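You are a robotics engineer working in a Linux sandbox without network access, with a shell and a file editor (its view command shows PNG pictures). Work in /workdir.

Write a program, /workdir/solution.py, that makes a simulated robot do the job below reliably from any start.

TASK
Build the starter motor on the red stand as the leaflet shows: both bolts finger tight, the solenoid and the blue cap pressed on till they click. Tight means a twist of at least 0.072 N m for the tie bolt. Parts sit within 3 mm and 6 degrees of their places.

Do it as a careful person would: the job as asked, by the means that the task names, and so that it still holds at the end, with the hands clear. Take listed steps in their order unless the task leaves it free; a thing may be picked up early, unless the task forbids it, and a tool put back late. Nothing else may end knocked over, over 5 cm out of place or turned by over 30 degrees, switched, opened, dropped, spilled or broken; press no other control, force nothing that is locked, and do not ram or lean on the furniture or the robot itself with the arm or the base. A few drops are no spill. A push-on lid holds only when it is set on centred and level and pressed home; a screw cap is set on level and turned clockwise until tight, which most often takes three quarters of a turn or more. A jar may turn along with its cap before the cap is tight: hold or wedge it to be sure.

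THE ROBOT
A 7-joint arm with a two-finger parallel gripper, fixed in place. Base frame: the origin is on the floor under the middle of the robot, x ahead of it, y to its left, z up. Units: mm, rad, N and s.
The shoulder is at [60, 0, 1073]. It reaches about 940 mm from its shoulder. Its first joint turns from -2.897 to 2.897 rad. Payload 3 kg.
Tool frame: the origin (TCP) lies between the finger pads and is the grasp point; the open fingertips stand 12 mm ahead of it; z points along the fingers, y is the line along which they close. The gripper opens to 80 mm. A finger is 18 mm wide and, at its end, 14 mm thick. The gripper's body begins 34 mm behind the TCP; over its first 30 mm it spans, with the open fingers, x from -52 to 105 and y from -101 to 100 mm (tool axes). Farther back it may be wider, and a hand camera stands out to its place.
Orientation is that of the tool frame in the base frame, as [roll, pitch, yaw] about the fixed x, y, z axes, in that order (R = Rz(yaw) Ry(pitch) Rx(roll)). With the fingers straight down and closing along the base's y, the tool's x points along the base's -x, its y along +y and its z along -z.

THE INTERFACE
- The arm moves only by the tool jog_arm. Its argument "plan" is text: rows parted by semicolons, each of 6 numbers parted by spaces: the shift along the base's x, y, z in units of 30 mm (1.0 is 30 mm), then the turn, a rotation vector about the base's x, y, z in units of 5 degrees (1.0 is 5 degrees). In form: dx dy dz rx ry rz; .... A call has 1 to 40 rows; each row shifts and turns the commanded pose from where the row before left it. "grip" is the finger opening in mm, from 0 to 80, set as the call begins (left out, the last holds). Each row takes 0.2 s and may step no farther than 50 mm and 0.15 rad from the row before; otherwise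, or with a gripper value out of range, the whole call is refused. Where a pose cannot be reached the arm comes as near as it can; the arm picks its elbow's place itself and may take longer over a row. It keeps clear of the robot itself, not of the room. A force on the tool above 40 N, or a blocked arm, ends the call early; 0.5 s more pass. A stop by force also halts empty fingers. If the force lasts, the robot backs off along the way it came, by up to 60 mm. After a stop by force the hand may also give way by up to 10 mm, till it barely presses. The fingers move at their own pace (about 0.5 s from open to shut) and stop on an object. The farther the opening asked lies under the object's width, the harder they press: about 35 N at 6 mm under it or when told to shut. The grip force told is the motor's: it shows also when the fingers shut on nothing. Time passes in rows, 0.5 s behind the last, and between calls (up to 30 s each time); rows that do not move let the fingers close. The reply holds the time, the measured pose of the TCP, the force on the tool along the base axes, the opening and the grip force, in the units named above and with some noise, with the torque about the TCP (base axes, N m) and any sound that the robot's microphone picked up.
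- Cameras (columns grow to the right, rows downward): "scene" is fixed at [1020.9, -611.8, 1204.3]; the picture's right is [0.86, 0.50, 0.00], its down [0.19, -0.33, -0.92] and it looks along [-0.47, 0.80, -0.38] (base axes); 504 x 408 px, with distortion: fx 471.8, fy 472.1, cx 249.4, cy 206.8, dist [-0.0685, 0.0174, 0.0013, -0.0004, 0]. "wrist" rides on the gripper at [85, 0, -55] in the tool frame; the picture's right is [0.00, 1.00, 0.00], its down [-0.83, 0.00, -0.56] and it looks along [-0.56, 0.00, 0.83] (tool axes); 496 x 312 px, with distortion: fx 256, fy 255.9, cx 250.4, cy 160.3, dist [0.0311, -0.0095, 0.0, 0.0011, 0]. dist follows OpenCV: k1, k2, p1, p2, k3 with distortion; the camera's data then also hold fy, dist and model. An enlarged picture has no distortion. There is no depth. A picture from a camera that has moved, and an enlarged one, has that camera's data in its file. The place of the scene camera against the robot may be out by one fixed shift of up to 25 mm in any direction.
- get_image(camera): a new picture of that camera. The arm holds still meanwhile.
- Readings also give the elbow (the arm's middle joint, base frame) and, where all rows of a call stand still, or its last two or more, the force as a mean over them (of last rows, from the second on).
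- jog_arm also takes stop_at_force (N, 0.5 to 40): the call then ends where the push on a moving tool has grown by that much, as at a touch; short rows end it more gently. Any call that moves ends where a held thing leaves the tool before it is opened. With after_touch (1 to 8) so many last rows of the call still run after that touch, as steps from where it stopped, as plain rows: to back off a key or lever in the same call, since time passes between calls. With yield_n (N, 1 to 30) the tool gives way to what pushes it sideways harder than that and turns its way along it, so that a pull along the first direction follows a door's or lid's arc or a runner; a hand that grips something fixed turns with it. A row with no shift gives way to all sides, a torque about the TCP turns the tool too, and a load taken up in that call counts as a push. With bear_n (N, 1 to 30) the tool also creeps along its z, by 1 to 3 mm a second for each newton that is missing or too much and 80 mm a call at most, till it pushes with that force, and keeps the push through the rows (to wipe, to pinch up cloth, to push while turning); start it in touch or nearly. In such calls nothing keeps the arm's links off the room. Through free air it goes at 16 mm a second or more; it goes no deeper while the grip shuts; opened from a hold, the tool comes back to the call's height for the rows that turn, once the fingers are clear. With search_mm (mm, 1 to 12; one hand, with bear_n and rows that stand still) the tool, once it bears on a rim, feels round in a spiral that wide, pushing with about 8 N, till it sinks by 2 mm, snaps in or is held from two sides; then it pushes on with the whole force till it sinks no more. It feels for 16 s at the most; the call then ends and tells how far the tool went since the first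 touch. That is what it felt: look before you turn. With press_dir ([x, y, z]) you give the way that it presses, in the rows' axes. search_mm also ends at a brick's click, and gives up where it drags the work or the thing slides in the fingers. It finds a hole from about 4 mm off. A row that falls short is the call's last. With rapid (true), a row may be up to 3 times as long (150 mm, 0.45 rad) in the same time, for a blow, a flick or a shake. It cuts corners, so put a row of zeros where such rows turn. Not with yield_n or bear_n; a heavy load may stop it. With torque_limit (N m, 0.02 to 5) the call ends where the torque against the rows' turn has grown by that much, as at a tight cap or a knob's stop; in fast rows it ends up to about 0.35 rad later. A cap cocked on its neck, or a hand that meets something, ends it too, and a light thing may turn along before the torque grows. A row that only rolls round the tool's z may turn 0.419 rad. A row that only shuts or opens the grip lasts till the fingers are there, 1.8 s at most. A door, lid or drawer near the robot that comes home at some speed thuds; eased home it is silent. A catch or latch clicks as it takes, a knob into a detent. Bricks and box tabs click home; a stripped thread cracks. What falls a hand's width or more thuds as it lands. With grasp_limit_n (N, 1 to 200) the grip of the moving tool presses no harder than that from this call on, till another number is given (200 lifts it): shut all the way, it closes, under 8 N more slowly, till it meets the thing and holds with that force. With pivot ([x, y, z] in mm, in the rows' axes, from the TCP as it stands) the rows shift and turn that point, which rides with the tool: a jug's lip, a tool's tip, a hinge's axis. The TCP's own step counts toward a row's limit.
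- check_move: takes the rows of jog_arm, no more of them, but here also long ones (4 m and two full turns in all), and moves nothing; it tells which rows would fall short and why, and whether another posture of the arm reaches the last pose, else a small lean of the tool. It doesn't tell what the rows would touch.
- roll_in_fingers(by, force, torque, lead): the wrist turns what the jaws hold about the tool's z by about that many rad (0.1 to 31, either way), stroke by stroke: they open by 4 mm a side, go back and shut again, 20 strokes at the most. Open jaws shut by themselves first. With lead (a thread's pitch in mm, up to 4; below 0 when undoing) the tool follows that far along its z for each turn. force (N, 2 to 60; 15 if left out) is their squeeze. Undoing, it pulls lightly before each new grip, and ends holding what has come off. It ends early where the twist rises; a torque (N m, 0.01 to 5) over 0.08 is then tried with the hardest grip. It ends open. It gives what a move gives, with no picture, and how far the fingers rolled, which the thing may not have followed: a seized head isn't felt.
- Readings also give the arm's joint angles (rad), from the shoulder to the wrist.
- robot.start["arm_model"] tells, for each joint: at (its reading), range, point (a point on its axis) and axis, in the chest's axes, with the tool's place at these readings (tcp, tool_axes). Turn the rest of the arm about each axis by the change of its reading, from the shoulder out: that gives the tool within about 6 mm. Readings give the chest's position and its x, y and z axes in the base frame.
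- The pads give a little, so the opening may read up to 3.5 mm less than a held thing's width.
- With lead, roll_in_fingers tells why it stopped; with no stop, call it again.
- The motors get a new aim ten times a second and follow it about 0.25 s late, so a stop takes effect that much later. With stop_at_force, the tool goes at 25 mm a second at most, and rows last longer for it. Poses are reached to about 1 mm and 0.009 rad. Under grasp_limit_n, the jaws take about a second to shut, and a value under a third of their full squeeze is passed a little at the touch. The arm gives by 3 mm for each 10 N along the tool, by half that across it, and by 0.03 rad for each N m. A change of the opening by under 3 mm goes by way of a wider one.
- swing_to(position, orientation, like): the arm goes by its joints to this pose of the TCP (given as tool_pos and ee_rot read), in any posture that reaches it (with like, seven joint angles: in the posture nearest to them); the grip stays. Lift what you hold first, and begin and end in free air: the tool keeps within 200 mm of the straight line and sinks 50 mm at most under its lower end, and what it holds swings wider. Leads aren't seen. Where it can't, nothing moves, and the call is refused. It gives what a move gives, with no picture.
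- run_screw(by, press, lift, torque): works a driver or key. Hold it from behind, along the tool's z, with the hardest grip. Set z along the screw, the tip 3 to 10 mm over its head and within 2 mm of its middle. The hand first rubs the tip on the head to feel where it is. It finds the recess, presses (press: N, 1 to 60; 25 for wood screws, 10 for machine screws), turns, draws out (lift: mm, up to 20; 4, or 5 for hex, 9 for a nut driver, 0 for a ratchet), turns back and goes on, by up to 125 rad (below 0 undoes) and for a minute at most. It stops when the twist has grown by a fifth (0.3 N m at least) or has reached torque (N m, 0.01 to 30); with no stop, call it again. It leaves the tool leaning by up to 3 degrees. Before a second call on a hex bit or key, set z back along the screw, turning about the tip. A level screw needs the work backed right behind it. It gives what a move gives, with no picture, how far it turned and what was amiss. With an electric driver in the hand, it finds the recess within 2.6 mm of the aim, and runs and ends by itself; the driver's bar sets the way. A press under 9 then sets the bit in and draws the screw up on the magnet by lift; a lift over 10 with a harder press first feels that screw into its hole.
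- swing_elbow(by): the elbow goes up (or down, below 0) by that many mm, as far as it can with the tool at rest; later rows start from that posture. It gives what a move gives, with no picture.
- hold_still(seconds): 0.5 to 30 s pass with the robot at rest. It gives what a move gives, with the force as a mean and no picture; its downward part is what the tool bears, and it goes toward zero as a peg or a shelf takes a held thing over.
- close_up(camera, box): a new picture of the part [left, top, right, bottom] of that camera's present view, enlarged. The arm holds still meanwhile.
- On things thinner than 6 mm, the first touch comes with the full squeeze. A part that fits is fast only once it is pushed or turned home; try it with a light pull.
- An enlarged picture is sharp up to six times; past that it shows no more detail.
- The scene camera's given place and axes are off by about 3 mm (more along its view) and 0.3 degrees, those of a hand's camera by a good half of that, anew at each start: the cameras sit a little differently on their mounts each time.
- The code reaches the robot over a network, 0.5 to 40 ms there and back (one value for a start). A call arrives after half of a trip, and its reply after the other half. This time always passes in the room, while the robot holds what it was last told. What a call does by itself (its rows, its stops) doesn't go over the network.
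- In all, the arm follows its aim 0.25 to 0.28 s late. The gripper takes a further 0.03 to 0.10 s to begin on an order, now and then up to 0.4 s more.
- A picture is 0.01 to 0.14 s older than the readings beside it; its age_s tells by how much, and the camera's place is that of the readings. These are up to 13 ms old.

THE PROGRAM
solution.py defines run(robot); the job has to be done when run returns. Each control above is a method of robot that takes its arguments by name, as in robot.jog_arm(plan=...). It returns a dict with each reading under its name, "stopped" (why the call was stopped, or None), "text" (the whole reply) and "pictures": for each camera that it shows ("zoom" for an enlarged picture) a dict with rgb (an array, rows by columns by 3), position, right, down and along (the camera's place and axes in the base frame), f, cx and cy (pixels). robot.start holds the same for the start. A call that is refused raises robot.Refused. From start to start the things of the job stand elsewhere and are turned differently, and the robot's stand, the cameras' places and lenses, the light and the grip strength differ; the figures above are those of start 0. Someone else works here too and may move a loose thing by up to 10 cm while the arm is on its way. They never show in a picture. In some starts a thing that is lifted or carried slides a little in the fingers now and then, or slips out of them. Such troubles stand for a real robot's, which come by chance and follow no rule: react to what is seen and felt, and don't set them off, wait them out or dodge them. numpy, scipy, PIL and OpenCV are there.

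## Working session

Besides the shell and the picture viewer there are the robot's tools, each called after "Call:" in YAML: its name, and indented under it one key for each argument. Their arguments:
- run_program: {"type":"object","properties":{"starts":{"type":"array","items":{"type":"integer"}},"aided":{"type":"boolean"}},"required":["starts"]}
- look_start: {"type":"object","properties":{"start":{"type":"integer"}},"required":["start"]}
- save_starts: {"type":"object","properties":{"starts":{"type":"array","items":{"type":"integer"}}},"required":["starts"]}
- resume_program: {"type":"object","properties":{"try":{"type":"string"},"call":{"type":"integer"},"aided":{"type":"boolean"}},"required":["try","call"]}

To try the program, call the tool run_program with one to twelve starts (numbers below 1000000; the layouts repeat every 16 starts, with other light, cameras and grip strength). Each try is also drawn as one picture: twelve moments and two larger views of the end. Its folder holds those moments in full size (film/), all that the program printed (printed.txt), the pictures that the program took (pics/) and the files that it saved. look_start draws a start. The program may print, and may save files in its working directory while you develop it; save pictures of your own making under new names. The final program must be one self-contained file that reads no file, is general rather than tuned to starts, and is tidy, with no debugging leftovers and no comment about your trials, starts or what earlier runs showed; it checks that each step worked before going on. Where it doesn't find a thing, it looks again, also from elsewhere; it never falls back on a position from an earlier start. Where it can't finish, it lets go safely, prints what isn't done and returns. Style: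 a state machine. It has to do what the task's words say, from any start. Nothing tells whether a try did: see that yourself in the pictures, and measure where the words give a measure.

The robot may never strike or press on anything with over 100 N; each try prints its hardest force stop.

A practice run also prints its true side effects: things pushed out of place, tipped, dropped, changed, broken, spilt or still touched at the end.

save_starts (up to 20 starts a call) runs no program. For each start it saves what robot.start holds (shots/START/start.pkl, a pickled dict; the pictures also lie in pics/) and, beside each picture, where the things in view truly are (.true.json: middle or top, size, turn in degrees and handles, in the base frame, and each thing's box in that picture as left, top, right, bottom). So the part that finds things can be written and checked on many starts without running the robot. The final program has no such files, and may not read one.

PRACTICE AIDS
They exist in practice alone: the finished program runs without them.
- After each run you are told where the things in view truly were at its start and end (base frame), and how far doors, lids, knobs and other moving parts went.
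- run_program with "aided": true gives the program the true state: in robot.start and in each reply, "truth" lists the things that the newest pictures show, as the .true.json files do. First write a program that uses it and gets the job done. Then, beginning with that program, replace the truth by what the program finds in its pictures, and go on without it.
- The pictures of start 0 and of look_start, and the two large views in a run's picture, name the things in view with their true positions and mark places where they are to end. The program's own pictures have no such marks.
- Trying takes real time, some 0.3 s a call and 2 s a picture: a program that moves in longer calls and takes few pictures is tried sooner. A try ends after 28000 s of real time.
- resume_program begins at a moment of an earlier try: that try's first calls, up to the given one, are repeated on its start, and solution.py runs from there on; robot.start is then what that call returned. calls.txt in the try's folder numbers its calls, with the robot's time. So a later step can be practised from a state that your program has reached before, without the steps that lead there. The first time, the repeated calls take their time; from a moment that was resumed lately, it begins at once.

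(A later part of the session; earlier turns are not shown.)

```bash
cd /workdir; cat src/a_geometry.py src/b_parts.py
```

```text
"""Builds the starter motor on the red stand, as a state machine.

The parts are known by their shapes. Their outlines are fitted to the edges in the hand
camera's pictures: on the bench, in the fingers and once more on the motor.
Units are mm, N and s; angles are in degrees unless a name or comment says rad.
A pose is a 4 x 4 matrix in the base frame.
"""
import copy
import heapq
import itertools
from collections import Counter
from dataclasses import dataclass, field, replace
from functools import cache, cached_property, partial
from operator import attrgetter, itemgetter

import cv2
import numpy as np
from numpy.lib.stride_tricks import sliding_window_view
from scipy import linalg, ndimage
from scipy.interpolate import interp1d
from scipy.spatial import ConvexHull
from scipy.spatial.transform import Rotation


# ---------------------------------------------------------------------------- geometry

def shift(x=0.0, y=0.0, z=0.0):
    pose = np.eye(4)
    pose[:3, 3] = x, y, z
    return pose


def turn(axis, degrees):
    i, j = {'x': (1, 2), 'y': (2, 0), 'z': (0, 1)}[axis]
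    cos, sin = np.cos(np.radians(degrees)), np.sin(np.radians(degrees))
    pose = np.eye(4)
    pose[i, i], pose[i, j], pose[j, i], pose[j, j] = cos, -sin, sin, cos
    return pose


def twist(six):
    """The pose given by a shift and a rotation vector (rad)."""
    pose = shift(*six[:3])
    pose[:3, :3] = Rotation.from_rotvec(six[3:]).as_matrix()
    return pose


inv = np.linalg.inv
norm = np.linalg.norm


def unit(vectors):
    return vectors / (norm(vectors, axis=-1, keepdims=True) + 1e-12)


def apply(pose, points):
    return np.asarray(points, float) @ pose[:3, :3].T + pose[:3, 3]


def yaw_of(pose):
    return np.degrees(np.arctan2(pose[1, 0], pose[0, 0]))


def lean_of(pose):
    return np.degrees(np.arccos(np.clip(pose[2, 2], -1, 1)))


def wrap(degrees, period=360):
    return (degrees + period / 2) % period - period / 2


def rotation_between(start, end):
    return Rotation.from_matrix(end[:3, :3] @ start[:3, :3].T).as_rotvec()


def line_points(start, end, gap):
    """Points along a line, each followed by the line's direction."""
    start, end = np.asarray(start, float), np.asarray(end, float)
    length = norm(end - start)
    count = max(1, round(length / gap))
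    points = start + (end - start) * ((np.arange(count) + 0.5) / count)[:, None]
    return np.hstack([points, np.tile((end - start) / length, (count, 1))])


def circle(radius, z):
    a = np.arange(16) * np.pi / 8
    return np.c_[radius * np.cos(a), radius * np.sin(a), z + 0 * a]


FAR = 350   # from here on, the camera does not show teeth and coils


class Lathe:
    """A solid of revolution about an upright axis, given by its (radius, height) section."""
    CELL = 0.1

    def __init__(self, *section, at=(0, 0)):
        self.section, self.at = np.array(section, float), np.array(at, float)
        self.radius, self.top = self.section.max(0)
        self.foot = self.section[:, 1].min()

    @cached_property
    def filled(self):
        corners = np.round((self.section - (0, self.foot)) / self.CELL).astype(np.int32) + (0, 1)
        cells = np.zeros(corners.max(0)[::-1] + 2, np.uint8)
        return cv2.erode(cv2.fillPoly(cells, [corners], 1), np.ones((3, 3))) > 0

    def contains(self, points):
        rows = (points[..., 2] - self.foot) / self.CELL + 1.5
        columns = np.hypot(points[..., 0] - self.at[0], points[..., 1] - self.at[1]) / self.CELL
        height, width = self.filled.shape
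        return self.filled[np.clip(rows, 0, height - 1).astype(int),
                           np.minimum(columns + 0.5, width - 1).astype(int)]

    @cached_property
    def drums(self):
        """The cylinders (radius, foot, top) that make up the solid, with its hollows filled."""
        radii, heights = self.section.T
        widest = {(heights[radii >= r].min(), heights[radii >= r].max()): r for r in sorted(radii)}
        return [(r, foot, top) for (foot, top), r in widest.items()]

    def distance(self, points):
        radii, heights = norm(points[..., :2] - self.at, axis=-1), points[..., 2]
        return np.min([np.max([radii - r, foot - heights, heights - top], 0) for r, foot, top in self.drums], 0)

    def profile(self):
        """Points (radius, height) that bound the solid."""
        return np.array([(r, z) for r, *ends in self.drums for z in ends])

    def hulls(self):
        """Sets of points whose convex hulls make up the solid."""
        return [np.vstack([circle(r, foot), circle(r, top)]) + (*self.at, 0) for r, foot, top in self.drums]

    def edges(self, eye, gap):
        found = []
        bearing = np.arctan2(*(eye[:2] - self.at)[::-1])
        distance = norm(eye[:2] - self.at)
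        for (r, z), (next_r, next_z) in zip(self.section, np.roll(self.section, -1, 0)):
            if r == 0:
                continue
            a = np.linspace(0, 2 * np.pi, max(16, round(2 * np.pi * r / gap)), endpoint=False)
            cos, sin, zero = np.cos(a), np.sin(a), 0 * a
            found.append(np.c_[r * cos, r * sin, z + zero, -sin, cos, zero])
            if r == next_r and distance > r:
                for side in (-1, 1):
                    a = bearing + side * np.arccos(r / distance)
                    x, y = r * np.cos(a), r * np.sin(a)
                    found.append(line_points((x, y, z), (x, y, next_z), gap))
        return np.vstack(found) + (*self.at, 0, 0, 0, 0)


class Cog(Lathe):
    """A spur gear with a bore."""

    def __init__(self, teeth, bore, root, tip, height):
        super().__init__((bore, 0), (root + 0.1, 0), (root + 0.1, height), (bore, height))
        self.radius, self.bore, self.blank = tip, rod(bore, 0, height), rod(tip - 0.4, 0, height)
        self.drums = [(tip, 0, height)]
        a = (np.arange(teeth)[:, None] + (-0.35, -0.12, 0.12, 0.35)).ravel() * 2 * np.pi / teeth
        self.corners = np.c_[np.cos(a), np.sin(a)] * np.tile((root, tip, tip, root), teeth)[:, None]

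    def edges(self, eye, gap):
        found = [self.bore.edges(eye, gap)]
        if norm(eye) > FAR:
            return np.vstack([*found, self.blank.edges(eye, gap)])
        for a, b in zip(self.corners, np.roll(self.corners, -1, 0)):
            found += [line_points((*a, z), (*b, z), gap) for z in (self.foot, self.top)]
            if a @ eye[:2] > 0.86 * self.radius * norm(eye[:2]):
                found.append(line_points((*a, self.foot), (*a, self.top), gap))
        return np.vstack(found)


class Coil(Lathe):
    """A right-handed helical spring."""

    def __init__(self, radius, wire, turns, height):
        super().__init__((radius - wire, 0), (radius + wire, 0), (radius + wire, height), (radius - wire, height))
        self.middle, self.wire, self.turns = radius, wire, turns
        self.lead = (height - 2 * wire) / (2 * np.pi * turns)   # per rad

    def contains(self, points):
        x, y, z = np.moveaxis(points, -1, 0)
        above = wrap(z - self.wire - self.lead * np.arctan2(y, x), 2 * np.pi * self.lead)
        return (np.hypot(np.hypot(x, y) - self.middle, above) < self.wire - 0.05) & (0 < z) & (z < self.top)

    def edges(self, eye, gap):
        if norm(eye) > FAR:
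            return super().edges(eye, gap)
        a = np.arange(0, 2 * np.pi * self.turns, gap / self.middle)
        points = np.c_[self.middle * np.cos(a), self.middle * np.sin(a), self.wire + self.lead * a]
        along = unit(np.c_[-points[:, 1], points[:, 0], self.lead + 0 * a])
        aside = self.wire * unit(np.cross(along, eye - points))
        return np.vstack([np.c_[points + side * aside, along] for side in (-1, 1)])


class Prism:
    """An upright solid on a convex polygon whose corners run anticlockwise."""
    at = np.zeros(2)

    def __init__(self, corners, foot, top):
        self.corners, self.foot, self.top = np.array(corners, float), foot, top
        sides = np.roll(self.corners, -1, 0) - self.corners
        self.normals = sides[:, ::-1] * (1, -1) / norm(sides, axis=1)[:, None]
        self.offsets = (self.normals * self.corners).sum(1)

    def profile(self):
        return np.array([(norm(self.corners, axis=1).max(), z) for z in (self.foot, self.top)])

    def contains(self, points):
        return self.distance(points) < -0.1

    def distance(self, points):
        beside = (points[..., :2] @ self.normals.T - self.offsets).max(-1)
        return np.maximum(beside, np.maximum(self.foot - points[..., 2], points[..., 2] - self.top))

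    def hulls(self):
        return [np.array([(*corner, z) for corner in self.corners for z in (self.foot, self.top)])]

    def edges(self, eye, gap):
        found = []
        for a, b in zip(self.corners, np.roll(self.corners, -1, 0)):
            found += [line_points((*a, z), (*b, z), gap) for z in (self.foot, self.top)]
            found.append(line_points((*a, self.foot), (*a, self.top), gap))
        return np.vstack(found)


def box(x0, x1, y0, y1, foot, top, yaw=0):
    corners = np.array([(x0, y0), (x1, y0), (x1, y1), (x0, y1)])
    return Prism(corners @ turn('z', yaw)[:2, :2].T, foot, top)


def hexagon(across_flats, foot, top, at=(0, 0), yaw=0):
    a = np.radians(yaw + np.arange(0, 360, 60))
    return Prism(np.c_[np.cos(a), np.sin(a)] * across_flats / np.sqrt(3) + at, foot, top)


def rod(radius, foot, top, at=(0, 0)):
    return Lathe((0, foot), (radius, foot), (radius, top), (0, top), at=at)


RAY_STEPS = np.r_[0.4, 0.8, np.arange(1.5, 30, 1.0), np.arange(30, 130, 2.5)]


def hidden(solids, points, eye):
    """Which of the points the solids hide from the eye (all in one frame)."""
    rays = (eye - points) / norm(eye - points, axis=1)[:, None]
    samples = points[:, None] + rays[:, None] * RAY_STEPS[:, None]
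    result = np.zeros(len(points), bool)
    for solid in solids:
        level = (solid.foot < samples[..., 2]) & (samples[..., 2] < solid.top) & ~result[:, None]
        result[np.nonzero(level)[0][solid.contains(samples[level])]] = True
    return result


def outline(solids, eye, gap, screens=()):
    """The points of the solids' edges that the eye sees, and the edges' directions there.

    screens lists other things that may hide them, as (solids, pose in the solids' frame).
    """
    edges = np.vstack([solid.edges(eye, gap) for solid in solids])
    for others, pose in ((solids, np.eye(4)), *screens):
        back = inv(pose)
        edges = edges[~hidden(others, apply(back, edges[:, :3]), apply(back, eye))]
    return edges[:, :3], edges[:, 3:]


# ---------------------------------------------------------------------------- the things

BENCH_HEIGHT = 740      # nominal; the stand's fit gives the true height
SOLENOID_X = 56
LUG_Y = 37
BOLT_PITCH = 1.0
LEAFLET_SLOPE = 2.0
TOOLBOX_HEIGHT = 200
PINS = [tuple(apply(turn('z', a), (14.3, 0, 0))[:2]) for a in (90, 210, 330)]

# The stand's frame: on the bench under the motor's axis, x towards the solenoid.
STAND = [
    Lathe((19.4, 50), (31, 50), (31, 72), (26, 72), (26, 75.8), (24.8, 77), (21.5, 77), (19.4, 74.9)),
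    Lathe((11.4, 54.4), (23, 54.4), (23, 72), (15, 72), (15, 75.9), (14, 77), (12.6, 77), (11.4, 75.7),
          at=(SOLENOID_X, 0)),
    *[Lathe((3.3, 50), (8.2, 50), (8.2, 72), (5.6, 72), (3.3, 69.7), at=(0, y)) for y in (-LUG_Y, LUG_Y)],
    box(-48.3, 91, -54.2, 54.2, 44, 49.8)]
STAND_FOOT = box(-63.2, 106, -68, 68, 0, 6)
STAND_SCREWS = [hexagon(7.6, z, z + 3, (21.4 + i * x, j * y), 30)
                for x, y, z in ((60.8, 45.6, 50), (76.7, 60, 6)) for i in (-1, 1) for j in (-1, 1)]

# The wooden block's frame: on the bench under the armature's hole.
BOLT_HOLES = (54, 102)
SPARE_HOLE = (0, -66)
BLOCK = [box(-38, 131.8, -96, 27, 0, 52), box(-13.8, 13.8, -80, -52.4, 51.9, 52.1),
         box(53, 67, -73, -59, 51.9, 52.1), rod(3, 52, 64, (102, -66))]

STEEL, BRASS, CREAM = (-0.1, -0.12), (-0.02, 0.24), (-0.04, 0.01)
COPPER, RED, BLUE = (0.16, 0.04), (0.5, -0.05), (-0.48, -0.6)


@dataclass
class Band:
    """A stretch of a part that the fingers can grip."""
    width: float
    low: float
    high: float
    drop: float = 0         # held here, the part has to be let go this far above its place


@dataclass(eq=False)
class Kind:
    """A kind of part. Its frame lies on its axis, at its foot."""
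    name: str
    solids: list
    bands: list             # the first is for a standing part
    hue: tuple              # against that of the bench
    entry: float            # this far above its place it begins to engage
    period: float = 0       # it looks the same again after this turn; 0 if it is round
    notch: float = 3        # a turn that just shows
    reversible: bool = False    # it looks the same upside down
    keyed: bool = False     # the leaflet shows how it is to be turned
    flats: tuple = ()       # directions along which the fingers must close
    marks: tuple = ()       # circles (radius, height) by which it is told from afar
    rests_at: float = 0     # the height of its foot while it waits in the wooden block

    @property
    def height(self):
        return max(solid.top for solid in self.solids)

    @cached_property
    def profile(self):
        """Points (radius, height) that bound the part as it spins."""
        return np.vstack([solid.profile() + (norm(solid.at), 0) for solid in self.solids])

    @property
    def radius(self):
        return self.profile[:, 0].max()

    @property
    def size(self):
        return np.hypot(self.height, 2 * self.radius)

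    @property
    def slack(self):
        """By how much a first, rough match of its outline may be off."""
        return 1 + self.size / 60

    @property
    def yaws(self):
        return np.arange(0, self.period or 1, self.notch)

    @property
    def spin(self):
        """How far (rad) a fit may turn it about its axis."""
        return np.radians(self.notch) * bool(self.period)

    @cached_property
    def flesh(self):
        """Points that fill the part."""
        grid = np.mgrid[-45:46:1.5, -45:46:1.5, 0.5:self.height].reshape(3, -1).T
        return grid[np.any([solid.contains(grid) for solid in self.solids], 0)]

    def distance(self, points):
        return min(solid.distance(points).min() for solid in self.solids)

    @cached_property
    def rests(self):
        """The poses in which it can come to rest on a level floor, with its middle over the origin."""
        centre = self.flesh.mean(0)
        # Pins prop it up in pairs, along a line that lies half as far out as they do.
        side = np.vstack([solid.profile() + (norm(solid.at) / 2, 0) for solid in self.solids])
        hull, found = ConvexHull(np.vstack([side, side * (-1, 1)])), []
        for ends, (outward, upward, offset) in zip(hull.points[hull.simplices], hull.equations):
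            pose = shift(z=-offset) @ turn('y', np.degrees(np.arctan2(outward, -upward)))
            pose[0, 3] = -pose[0, 2] * self.height / 2
            first, last = sorted(apply(pose, np.insert(ends, 1, 0, axis=1))[:, 0])
            if outward > -1e-6 and first < apply(pose, centre)[0] < last and last - first > 0.15 * self.height:
                found.append(pose)
        return [pose for pose in found if not self.reversible or lean_of(pose) < 170]


PINION = Kind(
    'pinion drive',
    [Lathe((0, 18), (18.9, 18), (18.9, 35.8), (17.4, 37.4), (12, 37.4), (12, 59.9), (7.8, 59.9),
           (6.4, 58.3), (6.4, 20), (0, 20)), rod(12, 0, 18.1)],
    bands=[Band(24, 48.5, 60), Band(38, 16, 30)], hue=STEEL, entry=47, marks=((12, 60), (7.2, 59), (18.9, 35)))
CARRIER = Kind(
    'planet carrier',
    [Lathe((0, 0), (5.1, 0), (6, 1.1), (6, 46.1), (20.9, 46.1), (20.9, 53.3), (20.2, 54), (0, 54)),
     *[Lathe((0, 54), (3, 54), (3, 63.8), (1.9, 64.9), (0, 64.9), at=pin) for pin in PINS]],
    bands=[Band(42, 37.5, 53.3), Band(12, 2, 40)], hue=STEEL, entry=47, period=120, keyed=True, marks=((20.9, 53),))
PLANET = Kind(
    'planet gear', [Cog(16, 3.3, 7.85, 9.3, 12)],
    bands=[Band(18.5, 2, 12)], hue=BRASS, entry=11, period=22.5, reversible=True,
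    marks=((8.6, 12), (8.8, 2), (3.3, 12)))
RING = Kind(
    'ring gear',
    [Lathe((23.8, 0), (30, 0), (30, 39.8), (25.8, 39.8), (25.8, 43.4), (24.9, 44.9), (23.8, 44.9))],
    bands=[Band(60, 22, 40), Band(60, 4, 22)], hue=CREAM, entry=38, marks=((30, 40), (23.8, 45), (25.8, 41)))
DISC = Kind(
    'bearing disc',
    [Lathe((5.6, 0), (23.3, 0), (23.3, 2), (11, 2), (11, 13), (6.9, 13), (5.6, 11.5))],
    bands=[Band(22, 7.8, 13), Band(46.6, -3, 7)], hue=BRASS, entry=7, marks=((23.3, 2), (11, 13), (6.2, 12)))
ARMATURE = Kind(
    'armature',
    [Lathe((0, 30.3), (20.9, 30.3), (20.9, 66), (12, 75), (12, 92), (4, 92), (4, 108), (3, 109), (0, 109)),
     rod(5, 0, 30.4)],
    bands=[Band(24, 77.5, 92), Band(42, 38, 66)], hue=COPPER, entry=25, marks=((20.9, 66), (12, 92), (3.7, 108)), rests_at=27)
YOKE = Kind(
    'field yoke',
    [Lathe((21.9, 0), (29.9, 0), (29.9, 39.2), (29.9, 45.2), (29.9, 67.8), (27.3, 67.8), (26.3, 66.8),
           (26.3, 63), (21.9, 63))],
    bands=[Band(60, 54, 68), Band(60, 6, 44)], hue=STEEL, entry=62, marks=((29.9, 68), (26.6, 67), (21.9, 63)))
BRUSHES = Kind(
    'brush ring',
    [Lathe((12.55, 0.2), (25.85, 0.2), (25.85, 2.9), (12.55, 2.9)),
     *[box(14.5, 23.5, -5, 5, 3, 16, yaw) for yaw in (45, 135, 225, 315)]],
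    bands=[Band(47, 6.5, 16), Band(51.7, -3, 8)], hue=COPPER, entry=16, period=90, keyed=True, flats=(45, 135), marks=((25.9, 2), (12.5, 3)))
BRACKET = Kind(
    'rear bracket',
    [Lathe((4.25, 0), (30, 0), (30, 16.3), (28.5, 18), (11, 18), (11, 27.8), (10, 29), (4.25, 29)),
     *[Lathe((3.4, 11.4), (7.8, 11.4), (7.8, 17.7), (4.7, 17.7), (3.4, 16.4), at=(0, y))
       for y in (-LUG_Y, LUG_Y)]],
    bands=[Band(22, 19.3, 28), Band(60, 1, 16)], hue=STEEL, entry=28, period=180, keyed=True, flats=tuple(np.arange(0, 180, 22.5)), marks=((30, 16), (10.7, 28), (4.3, 29)))
BOLT = Kind(
    'tie bolt',
    [rod(6, 136, 137.1), hexagon(10, 137, 146, yaw=30), rod(2.45, 14, 136.2), rod(2.7, 0, 14.5)],
    bands=[Band(10, 138, 146), Band(5, 110, 136, 21), Band(5, 60, 100, 75)], hue=BRASS, entry=137, period=60, flats=(0, 60, 120), marks=((6, 136), (5.3, 146)), rests_at=5)
BOLT_HEAD = replace(BOLT, name='bolt head', solids=BOLT.solids[:2])
CORE = Kind(
    'solenoid core',
    [Lathe((0, 0), (10.2, 0), (11, 0.8), (11, 7.5), (11, 10.4), (11, 42.5), (9.7, 44), (3, 44), (3, 54.7),
           (1.9, 56), (0, 56))],
    bands=[Band(22, 26, 42.5), Band(22, -4, 20)], hue=STEEL, entry=23, marks=((10.8, 43), (3, 55), (11, 1)))
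SPRING = Kind(
    'return spring', [Coil(5.05, 0.65, 6, 20)],
    bands=[Band(12, 2, 20)], hue=RED, entry=12, period=360, notch=20, reversible=True,
    marks=((5.8, 20), (5.8, 10), (5.8, 1)), rests_at=52)
CAN = Kind(
    'solenoid can',
    [Lathe((0, 0), (21.9, 0), (21.9, 56.6), (20.9, 57.1), (20.9, 67.3), (18.8, 69.7), (0, 69.7)),
     *[solid for y in (-11, 11) for solid in (
         Lathe((0, 73.7), (3.7, 73.7), (3.7, 81.3), (3.1, 82.2), (0, 82.2), at=(0, y)),
         hexagon(11.3, 69.7, 73.7, (0, y), 90))]],
    bands=[Band(44, 37, 56), Band(44, 0, 26)], hue=STEEL, entry=48, period=180, keyed=True, flats=tuple(range(0, 180, 18)), marks=((20.8, 67), (21.9, 56), (21.9, 0)))
CAP = Kind(
    'blue cap', [Lathe((0, 10), (11.3, 10), (11.3, 0), (13.4, 0), (13.4, 12.8), (12.5, 14), (0, 14))],
    bands=[Band(27, 2, 13)], hue=BLUE, entry=11, marks=((13.2, 13.5),))
KINDS = (PINION, CARRIER, PLANET, RING, DISC, ARMATURE, YOKE, BRUSHES, BRACKET, BOLT, CORE, SPRING, CAN, CAP)


@dataclass(eq=False)
class Thing:
    kind: Kind
    pose: np.ndarray
    score: float = 0.0
    parked: int = 0                                 # how often it has been put down on the way
    balked: list = field(default_factory=list)      # poses in which the hand did not get to it

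    @property
    def middle(self):
        return apply(self.pose, (0, 0, self.kind.height / 2))

    @property
    def neck(self):
        """The thing's frame, raised to where it is gripped."""
        return self.pose @ shift(z=self.kind.bands[0].low + 4)

    @property
    def stands(self):
        return lean_of(self.pose) < 8

    @property
    def uphill(self):
        """The direction, about its own axis, of the side that is uppermost."""
        return np.degrees(np.arctan2(self.pose[2, 1], self.pose[2, 0]))

    def skin(self):
        """Points on the thing's outside, however it is turned about its axis."""
        rings = [circle(r, z) for r, z in self.kind.profile]
        return apply(self.pose, np.vstack([*rings, np.linspace(0, (0, 0, self.kind.height), 15)]))

    def hulls(self):
        return [apply(self.pose, hull) for solid in self.kind.solids for hull in solid.hulls()]

    @property
    def top(self):
        return self.skin()[:, 2].max()

    def bounds(self, margin):
        """Points around the thing, that far off it."""
        ends = self.kind.profile[:, 1].min() - margin / 2, self.kind.height + margin / 2
        return apply(self.pose, np.vstack([circle(self.kind.radius + margin, z) for z in ends]))


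@dataclass
class Step:
    kind: Kind
    seat: tuple             # where the part's foot belongs, in the stand's frame
    fastening: str = ''
    proud: float = 0        # it rests this much higher before it is fastened


LEAFLET = [
    Step(PINION, (0, 0, 30)), Step(CARRIER, (0, 0, 44)), *[Step(PLANET, (*pin, 98)) for pin in PINS],
    Step(RING, (0, 0, 72)), Step(DISC, (0, 0, 110)), Step(ARMATURE, (0, 0, 98)), Step(YOKE, (0, 0, 112)),
    Step(BRUSHES, (0, 0, 175)), Step(BRACKET, (0, 0, 180)),
    *[Step(BOLT, (0, y, 61.7), 'screw', 6) for y in (LUG_Y, -LUG_Y)],
    Step(CORE, (SOLENOID_X, 0, 54.4)), Step(SPRING, (SOLENOID_X, 0, 98.4)),
    Step(CAN, (SOLENOID_X, 0, 72), 'press'), Step(CAP, (0, 0, 199), 'press')]
```

```bash
cd /workdir; cat src/c_vision.py
```

```text
# ---------------------------------------------------------------------------- pictures

def sample(image, pixels):
    flat = pixels.reshape(-1, 2).astype(np.float32)
    padded = np.vstack([flat, np.zeros((1024 - len(flat) % 1024, 2), np.float32)])
    values = cv2.remap(image, padded.reshape(-1, 1024, 2), None, cv2.INTER_LINEAR,
                       borderMode=cv2.BORDER_REPLICATE)
    return values.reshape(len(padded), -1)[:len(flat)].reshape(pixels.shape[:-1] + image.shape[2:])


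def peaks(image, count, apart):
    """The values and pixels of an image's highest peaks."""
    image, found = image.copy(), []
    for _ in range(count):
        _, value, _, pixel = cv2.minMaxLoc(image)
        found.append((value, pixel))
        cv2.circle(image, pixel, apart, -1, -1)
    return found


def edge_field(tones):
    """Per pixel: the edge's strength (0 to 1) times the cos and sin of twice its normal's angle."""
    gx = cv2.Sobel(tones, cv2.CV_32F, 1, 0, scale=1 / 8)
    gy = cv2.Sobel(tones, cv2.CV_32F, 0, 1, scale=1 / 8)
    mean = np.full(3, 1 / 3, np.float32)
    cos, sin = (gx * gx - gy * gy) @ mean, (2 * gx * gy) @ mean
    return np.dstack([cos, sin]) / (np.hypot(cos, sin)[..., None] + 0.02 ** 2)


def doubled(directions):
    """The cos and sin of twice the angles of these unit vectors."""
    x, y = np.moveaxis(directions, -1, 0)
    return np.stack([x * x - y * y, 2 * x * y], -1)


COMPASS = circle(1, 0)[::2, :2].T   # eight directions of an edge, doubled


class Picture:
    """An enlarged picture with its camera's pose; mount corrects that pose."""

    def __init__(self, data, mount=np.eye(4), screens=()):
        self.rgb, self.f = data['rgb'], data['f']
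        self.middle = np.array([data['cx'], data['cy']])
        self.told = shift(*data['position'])
        axes = np.column_stack([data['right'], data['down'], data['along']])
        self.told[:3, :3] = Rotation.from_matrix(axes).as_matrix()
        self.pose = self.told @ mount
        self.screens = list(screens)

    @property
    def eye(self):
        return self.pose[:3, 3]

    def pixels(self, in_camera):
        return self.middle + self.f * in_camera[..., :2] / np.maximum(in_camera[..., 2:], 1)

    def project(self, points):
        return self.pixels(apply(inv(self.pose), points))

    def on_level(self, pixels, z):
        """Where the pixels' rays meet the level plane at height z."""
        flat = (np.asarray(pixels, float) - self.middle) / self.f
        rays = flat @ self.pose[:3, :2].T + self.pose[:3, 2]
        return self.eye + rays * (z - self.eye[2]) / np.minimum(rays[..., 2:], -0.05)

    def holds(self, pixels, margin=3):
        limit = np.array(self.rgb.shape[1::-1]) - 1 - margin
        return ((pixels > margin) & (pixels < limit)).all(-1)

    @property
    def scale(self):
        """Pixels per mm on the bench."""
        return self.f / (self.eye[2] - BENCH_HEIGHT)

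    def scale_at(self, points):
        return self.f / np.maximum((points - self.eye) @ self.pose[:3, 2], 1)

    @cached_property
    def tones(self):
        """Logarithmic colours, in which an edge is as plain in the shade as in the light."""
        return np.log(cv2.GaussianBlur(self.rgb.astype(np.float32), (0, 0), 0.9) + 25)

    @cached_property
    def edges(self):
        return edge_field(self.tones)

    @property
    def hues(self):
        """Per pixel: how much redder than green it is, and how much greener than blue."""
        return self.tones[..., :2] - self.tones[..., 1:]

    def mask(self, shapes):
        """The pixels that show the convex hulls of these sets of points."""
        mask = np.zeros(self.rgb.shape[:2], np.uint8)
        for points in shapes:
            if (self.scale_at(points) < self.f).all():
                cv2.fillConvexPoly(mask, cv2.convexHull(self.project(points).astype(np.int32)), 1)
        return mask

    def keep_new_edges(self, earlier, level, known):
        """Wipes out the edges that an earlier picture from here shows too, and those of known shapes."""
        pixels = np.dstack(np.indices(self.rgb.shape[:2])[::-1])
        there = earlier.project(self.on_level(pixels, level))
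        new, old = (np.sqrt(strength / (1 - strength))
                    for strength in (norm(self.edges, axis=2), sample(norm(earlier.edges, axis=2), there)))
        old[(self.mask(known) > 0) | ~earlier.holds(there)] = 100
        gain = new - cv2.dilate(old, np.ones((5, 5)))
        self.edges = self.edges * np.clip(1.5 * gain - 0.4, 0, 1)[..., None]

    def wipe_known_edges(self):
        """Wipes out the edges of the things that are known to be in view."""
        known = np.zeros((*self.rgb.shape[:2], 8), np.uint8)
        for solids, pose in self.screens:
            _, pixels, normals = self.outline(solids, pose, 1)
            columns, rows = pixels.round().astype(int).T
            known[rows, columns] |= doubled(normals) @ COMPASS > 0.6
        known = cv2.dilate(known, np.ones((3 + 2 * int(self.scale),) * 2))
        self.edges = self.edges * (1 - np.take_along_axis(known, (self.edges @ COMPASS).argmax(2)[..., None], 2))

    def outline(self, solids, pose, gap, whole=False):
        """The points of a thing's edges, their pixels and normals; if whole, also those out of sight."""
        back = inv(pose)
        screens = [(others, back @ where) for others, where in self.screens if not whole]
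        points, directions = outline(solids, apply(back, self.eye), gap, screens)
        pixels = self.project(apply(pose, points))
        along = self.project(apply(pose, points + 0.1 * directions)) - pixels
        lengths = norm(along, axis=1) + 1e-9
        normals = along[:, ::-1] * (1, -1) / lengths[:, None]
        shares = lengths / (0.1 * self.scale_at(apply(pose, points)).max(initial=0.1))
        keep = (np.diff(np.floor(np.cumsum(shares)), prepend=0) > 0) & (self.holds(pixels) | whole)
        return points[keep], pixels[keep], normals[keep]

    def agreement(self, pixels, normals, blur=0):
        """How well the picture's edges run across the normals at these pixels (-1 to 1)."""
        edges = cv2.GaussianBlur(self.edges, (0, 0), blur) if blur else self.edges
        return (sample(edges, pixels) * doubled(normals)).sum(-1)

    def nearest_edges(self, pixels, normals, reach):
        """The way along each normal to the likeliest edge (pixels), and that edge's weight."""
        steps = np.arange(-np.ceil(reach) - 2.5, np.ceil(reach) + 3)
        tones = sample(self.tones, pixels[:, None] + normals[:, None] * steps[:, None])
        slope = np.sqrt((np.diff(tones, axis=1) ** 2).mean(2))
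        before, here, after = slope[:, :-2], slope[:, 1:-1], slope[:, 2:]
        offsets = steps[1:-2] + 0.5
        merit = np.sqrt(here) * ((here >= before) & (here > after)) * np.exp(-(offsets / reach) ** 2)
        best = np.arange(len(pixels)), merit.argmax(1)
        before, here, after = before[best], here[best], after[best]
        fraction = 0.5 * (after - before) / np.maximum(2 * here - before - after, 1e-6)
        weights = here ** 2 / (here ** 2 + 0.025 ** 2) * (merit[best] > 0)
        return offsets[best[1]] + np.clip(fraction, -1, 1), weights


def edge_equations(picture, solids, pose, reach, gap):
    """Normal equations for the twist of a thing, in its own frame, that lays it on the edges."""
    points, pixels, normals = picture.outline(solids, pose, gap)
    if len(points) < 10:
        return np.zeros((6, 6)), np.zeros(6)
    scale = picture.scale_at(apply(pose, points)).mean()
    reach = max(reach * scale, 1.2)
    offsets, weights = picture.nearest_edges(pixels, normals, reach)
    weights = weights / (1 + (offsets / (0.7 * reach)) ** 2) ** 2
    nudges = np.diag([1e-2] * 3 + [1e-4] * 3)
    rates = np.column_stack([
        ((picture.project(apply(pose @ twist(nudge), points)) - pixels) * normals).sum(1) / nudge.sum()
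        for nudge in nudges])
    return rates.T @ (rates * weights[:, None]) / 20, rates.T @ (offsets * weights) / 20


def fit(pictures, solids, pose, freedom, gap=0.8, reaches=(1.2, 0.8, 0.5, 0.35, 0.25), about=None):
    """Refines a pose. freedom: how far it may be off, as a twist in the frame about, or its own."""
    stiffness = 1 / (np.array(freedom, float) ** 2 + 1e-12)
    link = np.eye(6) if about is None else twist_map(inv(pose) @ about)
    moved = np.zeros(6)
    for reach in reaches:
        a, b = map(sum, zip(*(edge_equations(picture, solids, pose, reach, gap) for picture in pictures)))
        step = np.linalg.solve(link.T @ a @ link + np.diag(stiffness), link.T @ b - stiffness * moved)
        moved += step
        pose = pose @ twist(link @ step)
    return pose


def likeness(pictures, solids, pose, gap=0.8):
    """The share of a thing's outline that the pictures show at this pose."""
    marks = np.concatenate([p.agreement(*p.outline(solids, pose, gap)[1:]) for p in pictures])
    return marks.sum() / (len(marks) + 10)


def least_likeness(pictures, solids, pose):
    """The likeness of the edges in the direction that shows worst, which no straight edge can feign."""
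    shares, counts = [], []
    for picture in pictures:
        _, pixels, normals = picture.outline(solids, pose, 0.8)
        lacking = max(0.4 * len(picture.outline(solids, pose, 0.8, whole=True)[0]) - len(pixels), 10)
        shown = normals.T * picture.agreement(pixels, normals) @ normals
        shares.append(linalg.eigvalsh(shown, normals.T @ normals + lacking / 2 * np.eye(2))[0])
        counts.append(len(pixels) + 10)
    return np.average(shares, weights=counts)


LEVEL = np.eye(3)[:2]


def best_shift(pictures, solids, pose, span, axes=LEVEL, gap=1.5):
    """The best pose on a grid of shifts along two axes, and before it its score."""
    steps = np.linspace(-span, span, max(21, int(span)) if span > 3 else 9 if span else 1)
    shifts = np.array(list(itertools.product(steps, steps))) @ axes
    total, count = np.zeros(len(shifts)), 10
    for picture in pictures:
        points, _, normals = picture.outline(solids, pose, gap)
        blur = picture.scale_at(pose[:3, 3]) * span / len(steps)
        pixels = picture.project(apply(pose, points) + shifts[:, None])
        total, count = total + picture.agreement(pixels, normals, blur).sum(1), count + len(points)
    return total.max() / count, shift(*shifts[total.argmax()]) @ pose


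def best_of(scored):
    return max(scored, key=lambda option: option[0])


def search(pictures, solids, pose, span, yaws=(0,), axes=LEVEL, gap=1.5):
    """The best pose on a grid of shifts and of turns about the thing's own axis."""
    return best_of(best_shift(pictures, solids, pose @ turn('z', yaw), span, axes, gap) for yaw in yaws)[1]


def find_near(pictures, kind, pose, span, gap=0.8):
    """The part of this kind that stands within span of the pose, however it is turned."""
    yaws = kind.yaws
    angular = kind.period and not kind.keyed and gap < 1
    body = kind.solids[:1] if kind.keyed else kind.solids[:2]
    pose = search(pictures, body, pose, span, yaws[::2] if angular else (0,), gap=2 * gap)
    if span > 5:
        pose = search(pictures, body, pose, span / 5, gap=2 * gap)
    if kind.keyed or angular:
        pose = search(pictures[:2], kind.solids, pose, 0.6 * (gap < 1), yaws[::1 + (gap > 1)], gap=3 * gap)
    pose = fit(pictures, kind.solids, pose, (2, 2, 0, 0, 0, kind.spin), gap, (0.7, 0.4, 0.25))
    return Thing(kind, pose, likeness(pictures, kind.solids, pose, gap))


def refit(pictures, kind, pose, span=1.6):
    """The part of this kind that stands about as the pose says."""
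    yaws = np.arange(-12, 13, 2) if kind.keyed else kind.yaws
    part = Thing(kind, search(pictures, kind.solids, pose, span, yaws))
    lean = 0.01 * (kind is not BOLT_HEAD)
    part.pose = fit(pictures, kind.solids, part.pose, (1, 1, 1, lean, lean, kind.spin), about=part.neck)
    part.score = likeness(pictures, kind.solids, part.pose)
    return part


def likeliest(things):
    return max(things, key=lambda thing: thing.score)


class Matcher:
    """Tells how well a picture shows an outline, to within some slack, at many places at once."""
    BORDER = 120

    def __init__(self, picture, slack):
        self.picture, self.slack, self.cell = picture, slack, picture.scale * slack / 1.5
        shown = np.maximum(2 * picture.edges @ COMPASS - norm(picture.edges, axis=2, keepdims=True), 0) ** 2
        shown = cv2.dilate(shown.astype(np.float32), np.ones((round(1.5 * self.cell) | 1,) * 2))
        shown = cv2.resize(cv2.GaussianBlur(shown, (0, 0), 0.7 * self.cell), None, fx=1 / self.cell, fy=1 / self.cell)
        self.size = np.array(shown.shape[1::-1])
        self.shown = np.pad(np.moveaxis(shown, 2, 0), [(0,), (self.BORDER,), (self.BORDER,)])

    def scores(self, solids, attitudes, places):
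        """For each attitude of the solids: their scores at all the places."""
        picture, centre = self.picture, places.mean(0)
        cells = np.clip((picture.project(places) + 0.5) / self.cell - 0.5, -20, self.size + 20)
        first = np.floor(cells.min(0)).astype(int)
        windows = sliding_window_view(self.shown, (cells - first).max(0).astype(int)[::-1] + 2, (1, 2))
        for attitude in attitudes:
            _, pixels, normals = picture.outline(solids, shift(*centre) @ attitude, max(self.slack, 1.2), whole=True)
            corners = ((pixels - picture.project(centre)) / self.cell).round().astype(int) + first + self.BORDER
            columns, rows = np.clip(corners, 0, np.array(windows.shape[2:0:-1]) - 1).T
            yield sample(windows[(doubled(normals) @ COMPASS).argmax(1), rows, columns].sum(0), cells - first) / (len(rows) + 1)


def leanings(most, step):
    """Turns that lean an upright axis by up to so much, all round."""
    for lean in np.linspace(0, most, 2 * round(most / 2 / step) + 1):
        for yaw in np.linspace(0, 360, max(1, round(360 * np.sin(np.radians(lean)) / step)), False):
            yield turn('z', yaw) @ turn('y', lean)


def cube(centre, span, gap):
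    return centre + np.mgrid[-span:span:gap, -span:span:gap, -span:span:gap].reshape(3, -1).T


def best_matches(matchers, kind, turns, places):
    """For each turn of a part: the part with its middle at the place that suits best. The best come first."""
    attitudes = [turned @ shift(z=-kind.height / 2) for turned in turns]
    body, found = kind.solids[:1] if kind.keyed else kind.solids, []
    for attitude, *scores in zip(attitudes, *(matcher.scores(body, attitudes, places) for matcher in matchers)):
        found.append(Thing(kind, shift(*places[sum(scores).argmax()]) @ attitude, sum(scores).max()))
    return sorted(found, key=lambda thing: -thing.score)


def find_fallen(pictures, kind, places, possible):
    """The likeliest poses of a part that has its middle near one of the places, however it lies or leans."""
    step, rough, fine = np.clip(700 / kind.size, 9, 20), [], []
    matchers = [Matcher(picture, kind.slack) for picture in pictures]
    for thing in best_matches(matchers, kind, leanings(90 if kind.reversible else 180, step), places):
        if len(rough) < 10 and possible(thing) and not any(
                norm(thing.middle - other.middle) < kind.size / 8 and lean_of(inv(other.pose) @ thing.pose) < 1.8 * step
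                for other in rough):
            rough.append(thing)
    matchers = [Matcher(picture, kind.slack / 3) for picture in pictures]
    for thing in rough:
        turns = [shift(*-thing.pose[:3, 3]) @ thing.pose @ turned for turned in leanings(1.1 * step, step / 3.3)]
        near = cube(thing.middle, 1.7 * kind.slack, kind.slack / 4)
        fine += itertools.islice(filter(possible, best_matches(matchers, kind, turns, near)), 1)
    swing = min(0.15, 8 / kind.height)
    for thing in sorted(fine, key=lambda thing: -thing.score)[:4]:
        yaws = np.linspace(0, kind.period, 12 if kind.period else 1, False)
        pose = search(pictures, kind.solids, thing.pose, 1.5, yaws, gap=2)
        pose = fit(pictures, kind.solids, pose, (3, 3, 3, swing, swing, 2 * kind.spin), 1.2,
                   about=pose @ shift(z=kind.height / 2))
        yield Thing(kind, pose, least_likeness(pictures, kind.solids, pose))


def brass_spots(pictures, bench_hue):
    """Places at which two of the pictures show brass, no larger than a bolt's head."""
    rays = []
    for picture in pictures:
        brass = np.clip((picture.hues - bench_hue) @ (-0.5, 1), 0, 0.4)
        size = 3.5 * picture.scale
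        spots = cv2.GaussianBlur(brass, (0, 0), size) - 1.5 * cv2.GaussianBlur(brass, (0, 0), 3 * size)
        rays.append([(picture.eye, unit(picture.on_level(pixel, 0) - picture.eye))
                     for value, pixel in peaks(spots, 4, int(4 * size)) if value > 0.02])
    for first, second in itertools.combinations(rays, 2):
        for (eye, ray), (other_eye, other_ray) in itertools.product(first, second):
            near, far = np.linalg.lstsq(np.c_[ray, -other_ray], other_eye - eye, rcond=None)[0]
            ends = eye + near * ray, other_eye + far * other_ray
            if norm(ends[0] - ends[1]) < 6 and ends[0][2] > BENCH_HEIGHT - 10:
                yield np.mean(ends, 0)


def bolt_at(pictures, head, relief):
    """The bolt whose head is at this place, whichever way it points."""
    yaws, leans = np.radians(np.mgrid[0:360:1.5, 0:170:1.5])
    axes = np.dstack([np.cos(yaws) * np.sin(leans), np.sin(yaws) * np.sin(leans), np.cos(leans)])
    shafts, scores = head - axes[:, :, None] * np.arange(12, 142, 8)[:, None], 0
    for picture in pictures:
        pixels = picture.project(shafts)
        normals = unit(pixels[:, :, -1:] - pixels[:, :, :1])[..., ::-1] * (1, -1)
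        aside = normals * picture.scale_at(shafts)[..., None] * BOLT.solids[2].radius
        for side in (pixels - aside, pixels + aside):
            scores = scores + (picture.agreement(side, normals, picture.scale_at(head)) * picture.holds(side)).mean(2)
    borne = (relief.gap(shafts, 0).min(2) < 12) & (shafts[:, :, -1, 2] > relief.floor - 3)
    found = []
    for _, (lean, yaw) in peaks((scores + 1) * borne, 4, 3):
        frame = shift(*head) @ turn('z', 1.5 * yaw) @ turn('y', 1.5 * lean)
        pose = search(pictures, BOLT.solids, frame @ shift(z=-141), 1.5, BOLT.yaws[::3])
        pose = fit(pictures, BOLT.solids, pose, (1, 1, 1, 0.02, 0.02, 0.1), 1.2, (1.5, 1, 0.7, 0.4), frame)
        found.append(Thing(BOLT, pose, likeness(pictures, BOLT.solids, pose)))
    return likeliest(found)


def find_in_hand(pictures, part, hand):
    """The pose of a part in the fingers, in which it may have spun, slid down or swung."""
    kind, up, across = part.kind, np.array([0.0, 0.0, 1.0]), hand[:3, 1]
    yaws = np.arange(-12, 13, 3) if kind.period and kind is not CAN else (0,)
    if kind is BOLT:
        yaws = np.arange(-30, 30, 6)
    spin = 0.03 * bool(kind.period)
    pose = search(pictures, kind.solids, shift(z=-5) @ part.pose, 7, yaws, np.array([up, 0.2 * across]))
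    pose = fit(pictures, kind.solids, pose, (0.5, 0.5, 0.5, 0.01, 0.01, spin), about=shift(*hand[:3, 3]))
    found = [(likeness(pictures, kind.solids, pose), pose)]
    if found[0][0] < 0.42:
        swings = [best_shift(pictures, kind.solids, shift(z=-slid) @ hand @ turn('y', tilt) @ inv(hand) @ part.pose, 9,
                             np.array([up, 0.6 * np.cross(across, up)]))
                  for tilt in np.arange(-30, 30, min(4, 150 / kind.height)) for slid in (2, 19)]
        for _, pose in sorted(swings, key=lambda swing: -swing[0])[:4]:
            pose = search(pictures, kind.solids, pose, 0, yaws)
            pose = fit(pictures, kind.solids, pose, (1, 1, 1, 0.02, 0.04, 0.02), about=hand)
            found.append((likeness(pictures, kind.solids, pose) - 0.05 - 0.006 * lean_of(inv(part.pose) @ pose), pose))
    return best_of(found)[1]


def find_tip(pictures, held):
    """The pose of a bolt in the hand, swung about the pads till its shaft ends where the pictures show it to."""
    pads, shaft = shift(z=PAD_MIDDLE), BOLT.solids[2:]

    def shown(pose):
        return sum((picture.agreement(*picture.outline(shaft, pose, 0.3)[1:], 1) - 0.2).sum() for picture in pictures)

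    for axis, span, step in (('x', 1, 0.03), ('y', 7, 0.08)):
        held = max((pads @ turn(axis, tilt) @ inv(pads) @ held for tilt in np.arange(-span, span, step)), key=shown)
    return held


def twist_map(pose):
    """The matrix that carries a small twist from a frame into the frame that pose is given in."""
    axes, origin = pose[:3, :3], pose[:3, 3]
    return np.block([[axes, np.cross(origin, axes.T).T], [np.zeros((3, 3)), axes]])


def fit_mount(pictures, solids, pose):
    """Fits an upright thing together with the way in which the camera sits on the hand."""
    stiffness = 1 / np.array([20, 20, 20, 1e-6, 1e-6, 0.1, 3, 3, 3, 0.005, 0.005, 0.005]) ** 2
    moved = np.zeros(12)
    for span in (10, 3, 0, 0, 0):
        matrix, vector = np.diag(stiffness), -stiffness * moved
        for picture in pictures:
            own = pose
            if span:
                own = search([picture], solids, pose, span, axes=picture.pose[:3, :2].T, gap=3)
                own = fit([picture], solids, own, (3, 3, 3, 0, 0, 0.03), 2, (1.2, 0.7, 0.4))
            a, b = edge_equations(picture, solids, own, 0.3, 1.2)
            apart = inv(pose) @ own
            b = b + a @ np.r_[apart[:3, 3], rotation_between(np.eye(4), apart)]
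            link = np.hstack([np.eye(6), -twist_map(inv(pose) @ picture.pose)])
            matrix, vector = matrix + link.T @ a @ link, vector + link.T @ b
        step = np.linalg.solve(matrix, vector)
        moved += step
        pose = pose @ twist(step[:6])
        for picture in pictures:
            picture.pose = picture.pose @ twist(step[6:])
    return pose, inv(pictures[0].told) @ pictures[0].pose


class Chart:
    """A level grid of 1 mm cells on which pictures are laid."""

    def __init__(self, frame, x_range, y_range):
        self.frame = frame @ shift(x_range[0], y_range[0])
        self.size = np.array([np.ptp(x_range), np.ptp(y_range)])

    def lay(self, picture, image):
        """The image as it falls on the grid: the patch, its valid cells and its first cell."""
        height, width = image.shape[:2]
        corners = np.array([(0, 0), (width, 0), (width, height), (0, height)], float)
        cells = apply(inv(self.frame), picture.on_level(corners, self.frame[2, 3]))[:, :2]
        low, high = (np.clip(v, -150, self.size + 150).astype(int) for v in (cells.min(0), cells.max(0)))
        lens = np.array([[picture.f, 0, picture.middle[0]], [0, picture.f, picture.middle[1]], [0, 0, 1]])
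        warp = lens @ (inv(picture.pose) @ self.frame @ shift(*low))[:3, [0, 1, 3]]
        patch, valid = (cv2.warpPerspective(source, warp, tuple(np.maximum(high - low, 8)), borderMode=border,
                                            flags=cv2.INTER_LINEAR | cv2.WARP_INVERSE_MAP)
                        for source, border in ((image, cv2.BORDER_REPLICATE),
                                               (np.ones((height, width), np.float32), cv2.BORDER_CONSTANT)))
        return patch, valid, low

    def paste(self, patch, first, scale=1.0):
        return cv2.warpAffine(patch, np.c_[np.eye(2) * scale, first], tuple(self.size))

    def circle_scores(self, pictures, circle_sets):
        """For each set of circles (radius, height): how plainly it shows around each cell."""
        sums = np.zeros((len(circle_sets), 2, *self.size[::-1]), np.float32)
        for picture in pictures:
            tones, valid, low = self.lay(picture, picture.tones)
            edges = edge_field(tones) * valid[..., None]
            eye = apply(inv(self.frame), picture.eye)
            for (total, seen), circles in zip(sums, circle_sets):
                for radius, height in circles:
                    scale = 1 - height / eye[2]
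                    half = int(radius / scale) + 3
                    spots = np.arange(-half, half + 1) + 1j * np.arange(-half, half + 1)[:, None]
                    ring = np.exp(-(abs(spots) - radius / scale) ** 2)
                    ring = ring / ring.sum() * np.exp(2j * np.angle(spots))
                    score = cv2.filter2D(edges[..., 0], -1, ring.real) + cv2.filter2D(edges[..., 1], -1, ring.imag)
                    weight = cv2.blur(valid, ring.shape, borderType=cv2.BORDER_CONSTANT) ** 4
                    first = eye[:2] + (low - eye[:2]) * scale
                    total += self.paste(score * weight, first, scale)
                    seen += self.paste(weight, first, scale)
        return [total / (seen + 0.3 * len(circles)) for (total, seen), circles in zip(sums, circle_sets)]

    def peaks(self, score, count, apart=14):
        """The poses of the highest peaks, with their scores."""
        return [(value, self.frame @ shift(*cell)) for value, cell in peaks(score, count, apart)]


def red_patches(picture):
    """Places within reach, at the stand's height, where the picture shows red; the largest first."""
    redness = picture.hues @ (1, -1.2)
    mask = (redness > np.median(redness) + 0.25).astype(np.uint8)
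    _, _, stats, middles = cv2.connectedComponentsWithStats(cv2.morphologyEx(mask, cv2.MORPH_CLOSE, np.ones((5, 5))))
    places = picture.on_level(middles[1:], BENCH_HEIGHT + 35)
    areas = stats[1:, cv2.CC_STAT_AREA] / picture.scale_at(places) ** 2
    return [places[i] for i in np.argsort(-areas)
            if 2000 < areas[i] < 35000 and 300 < norm((places[i] - SHOULDER)[:2]) < 820]
```

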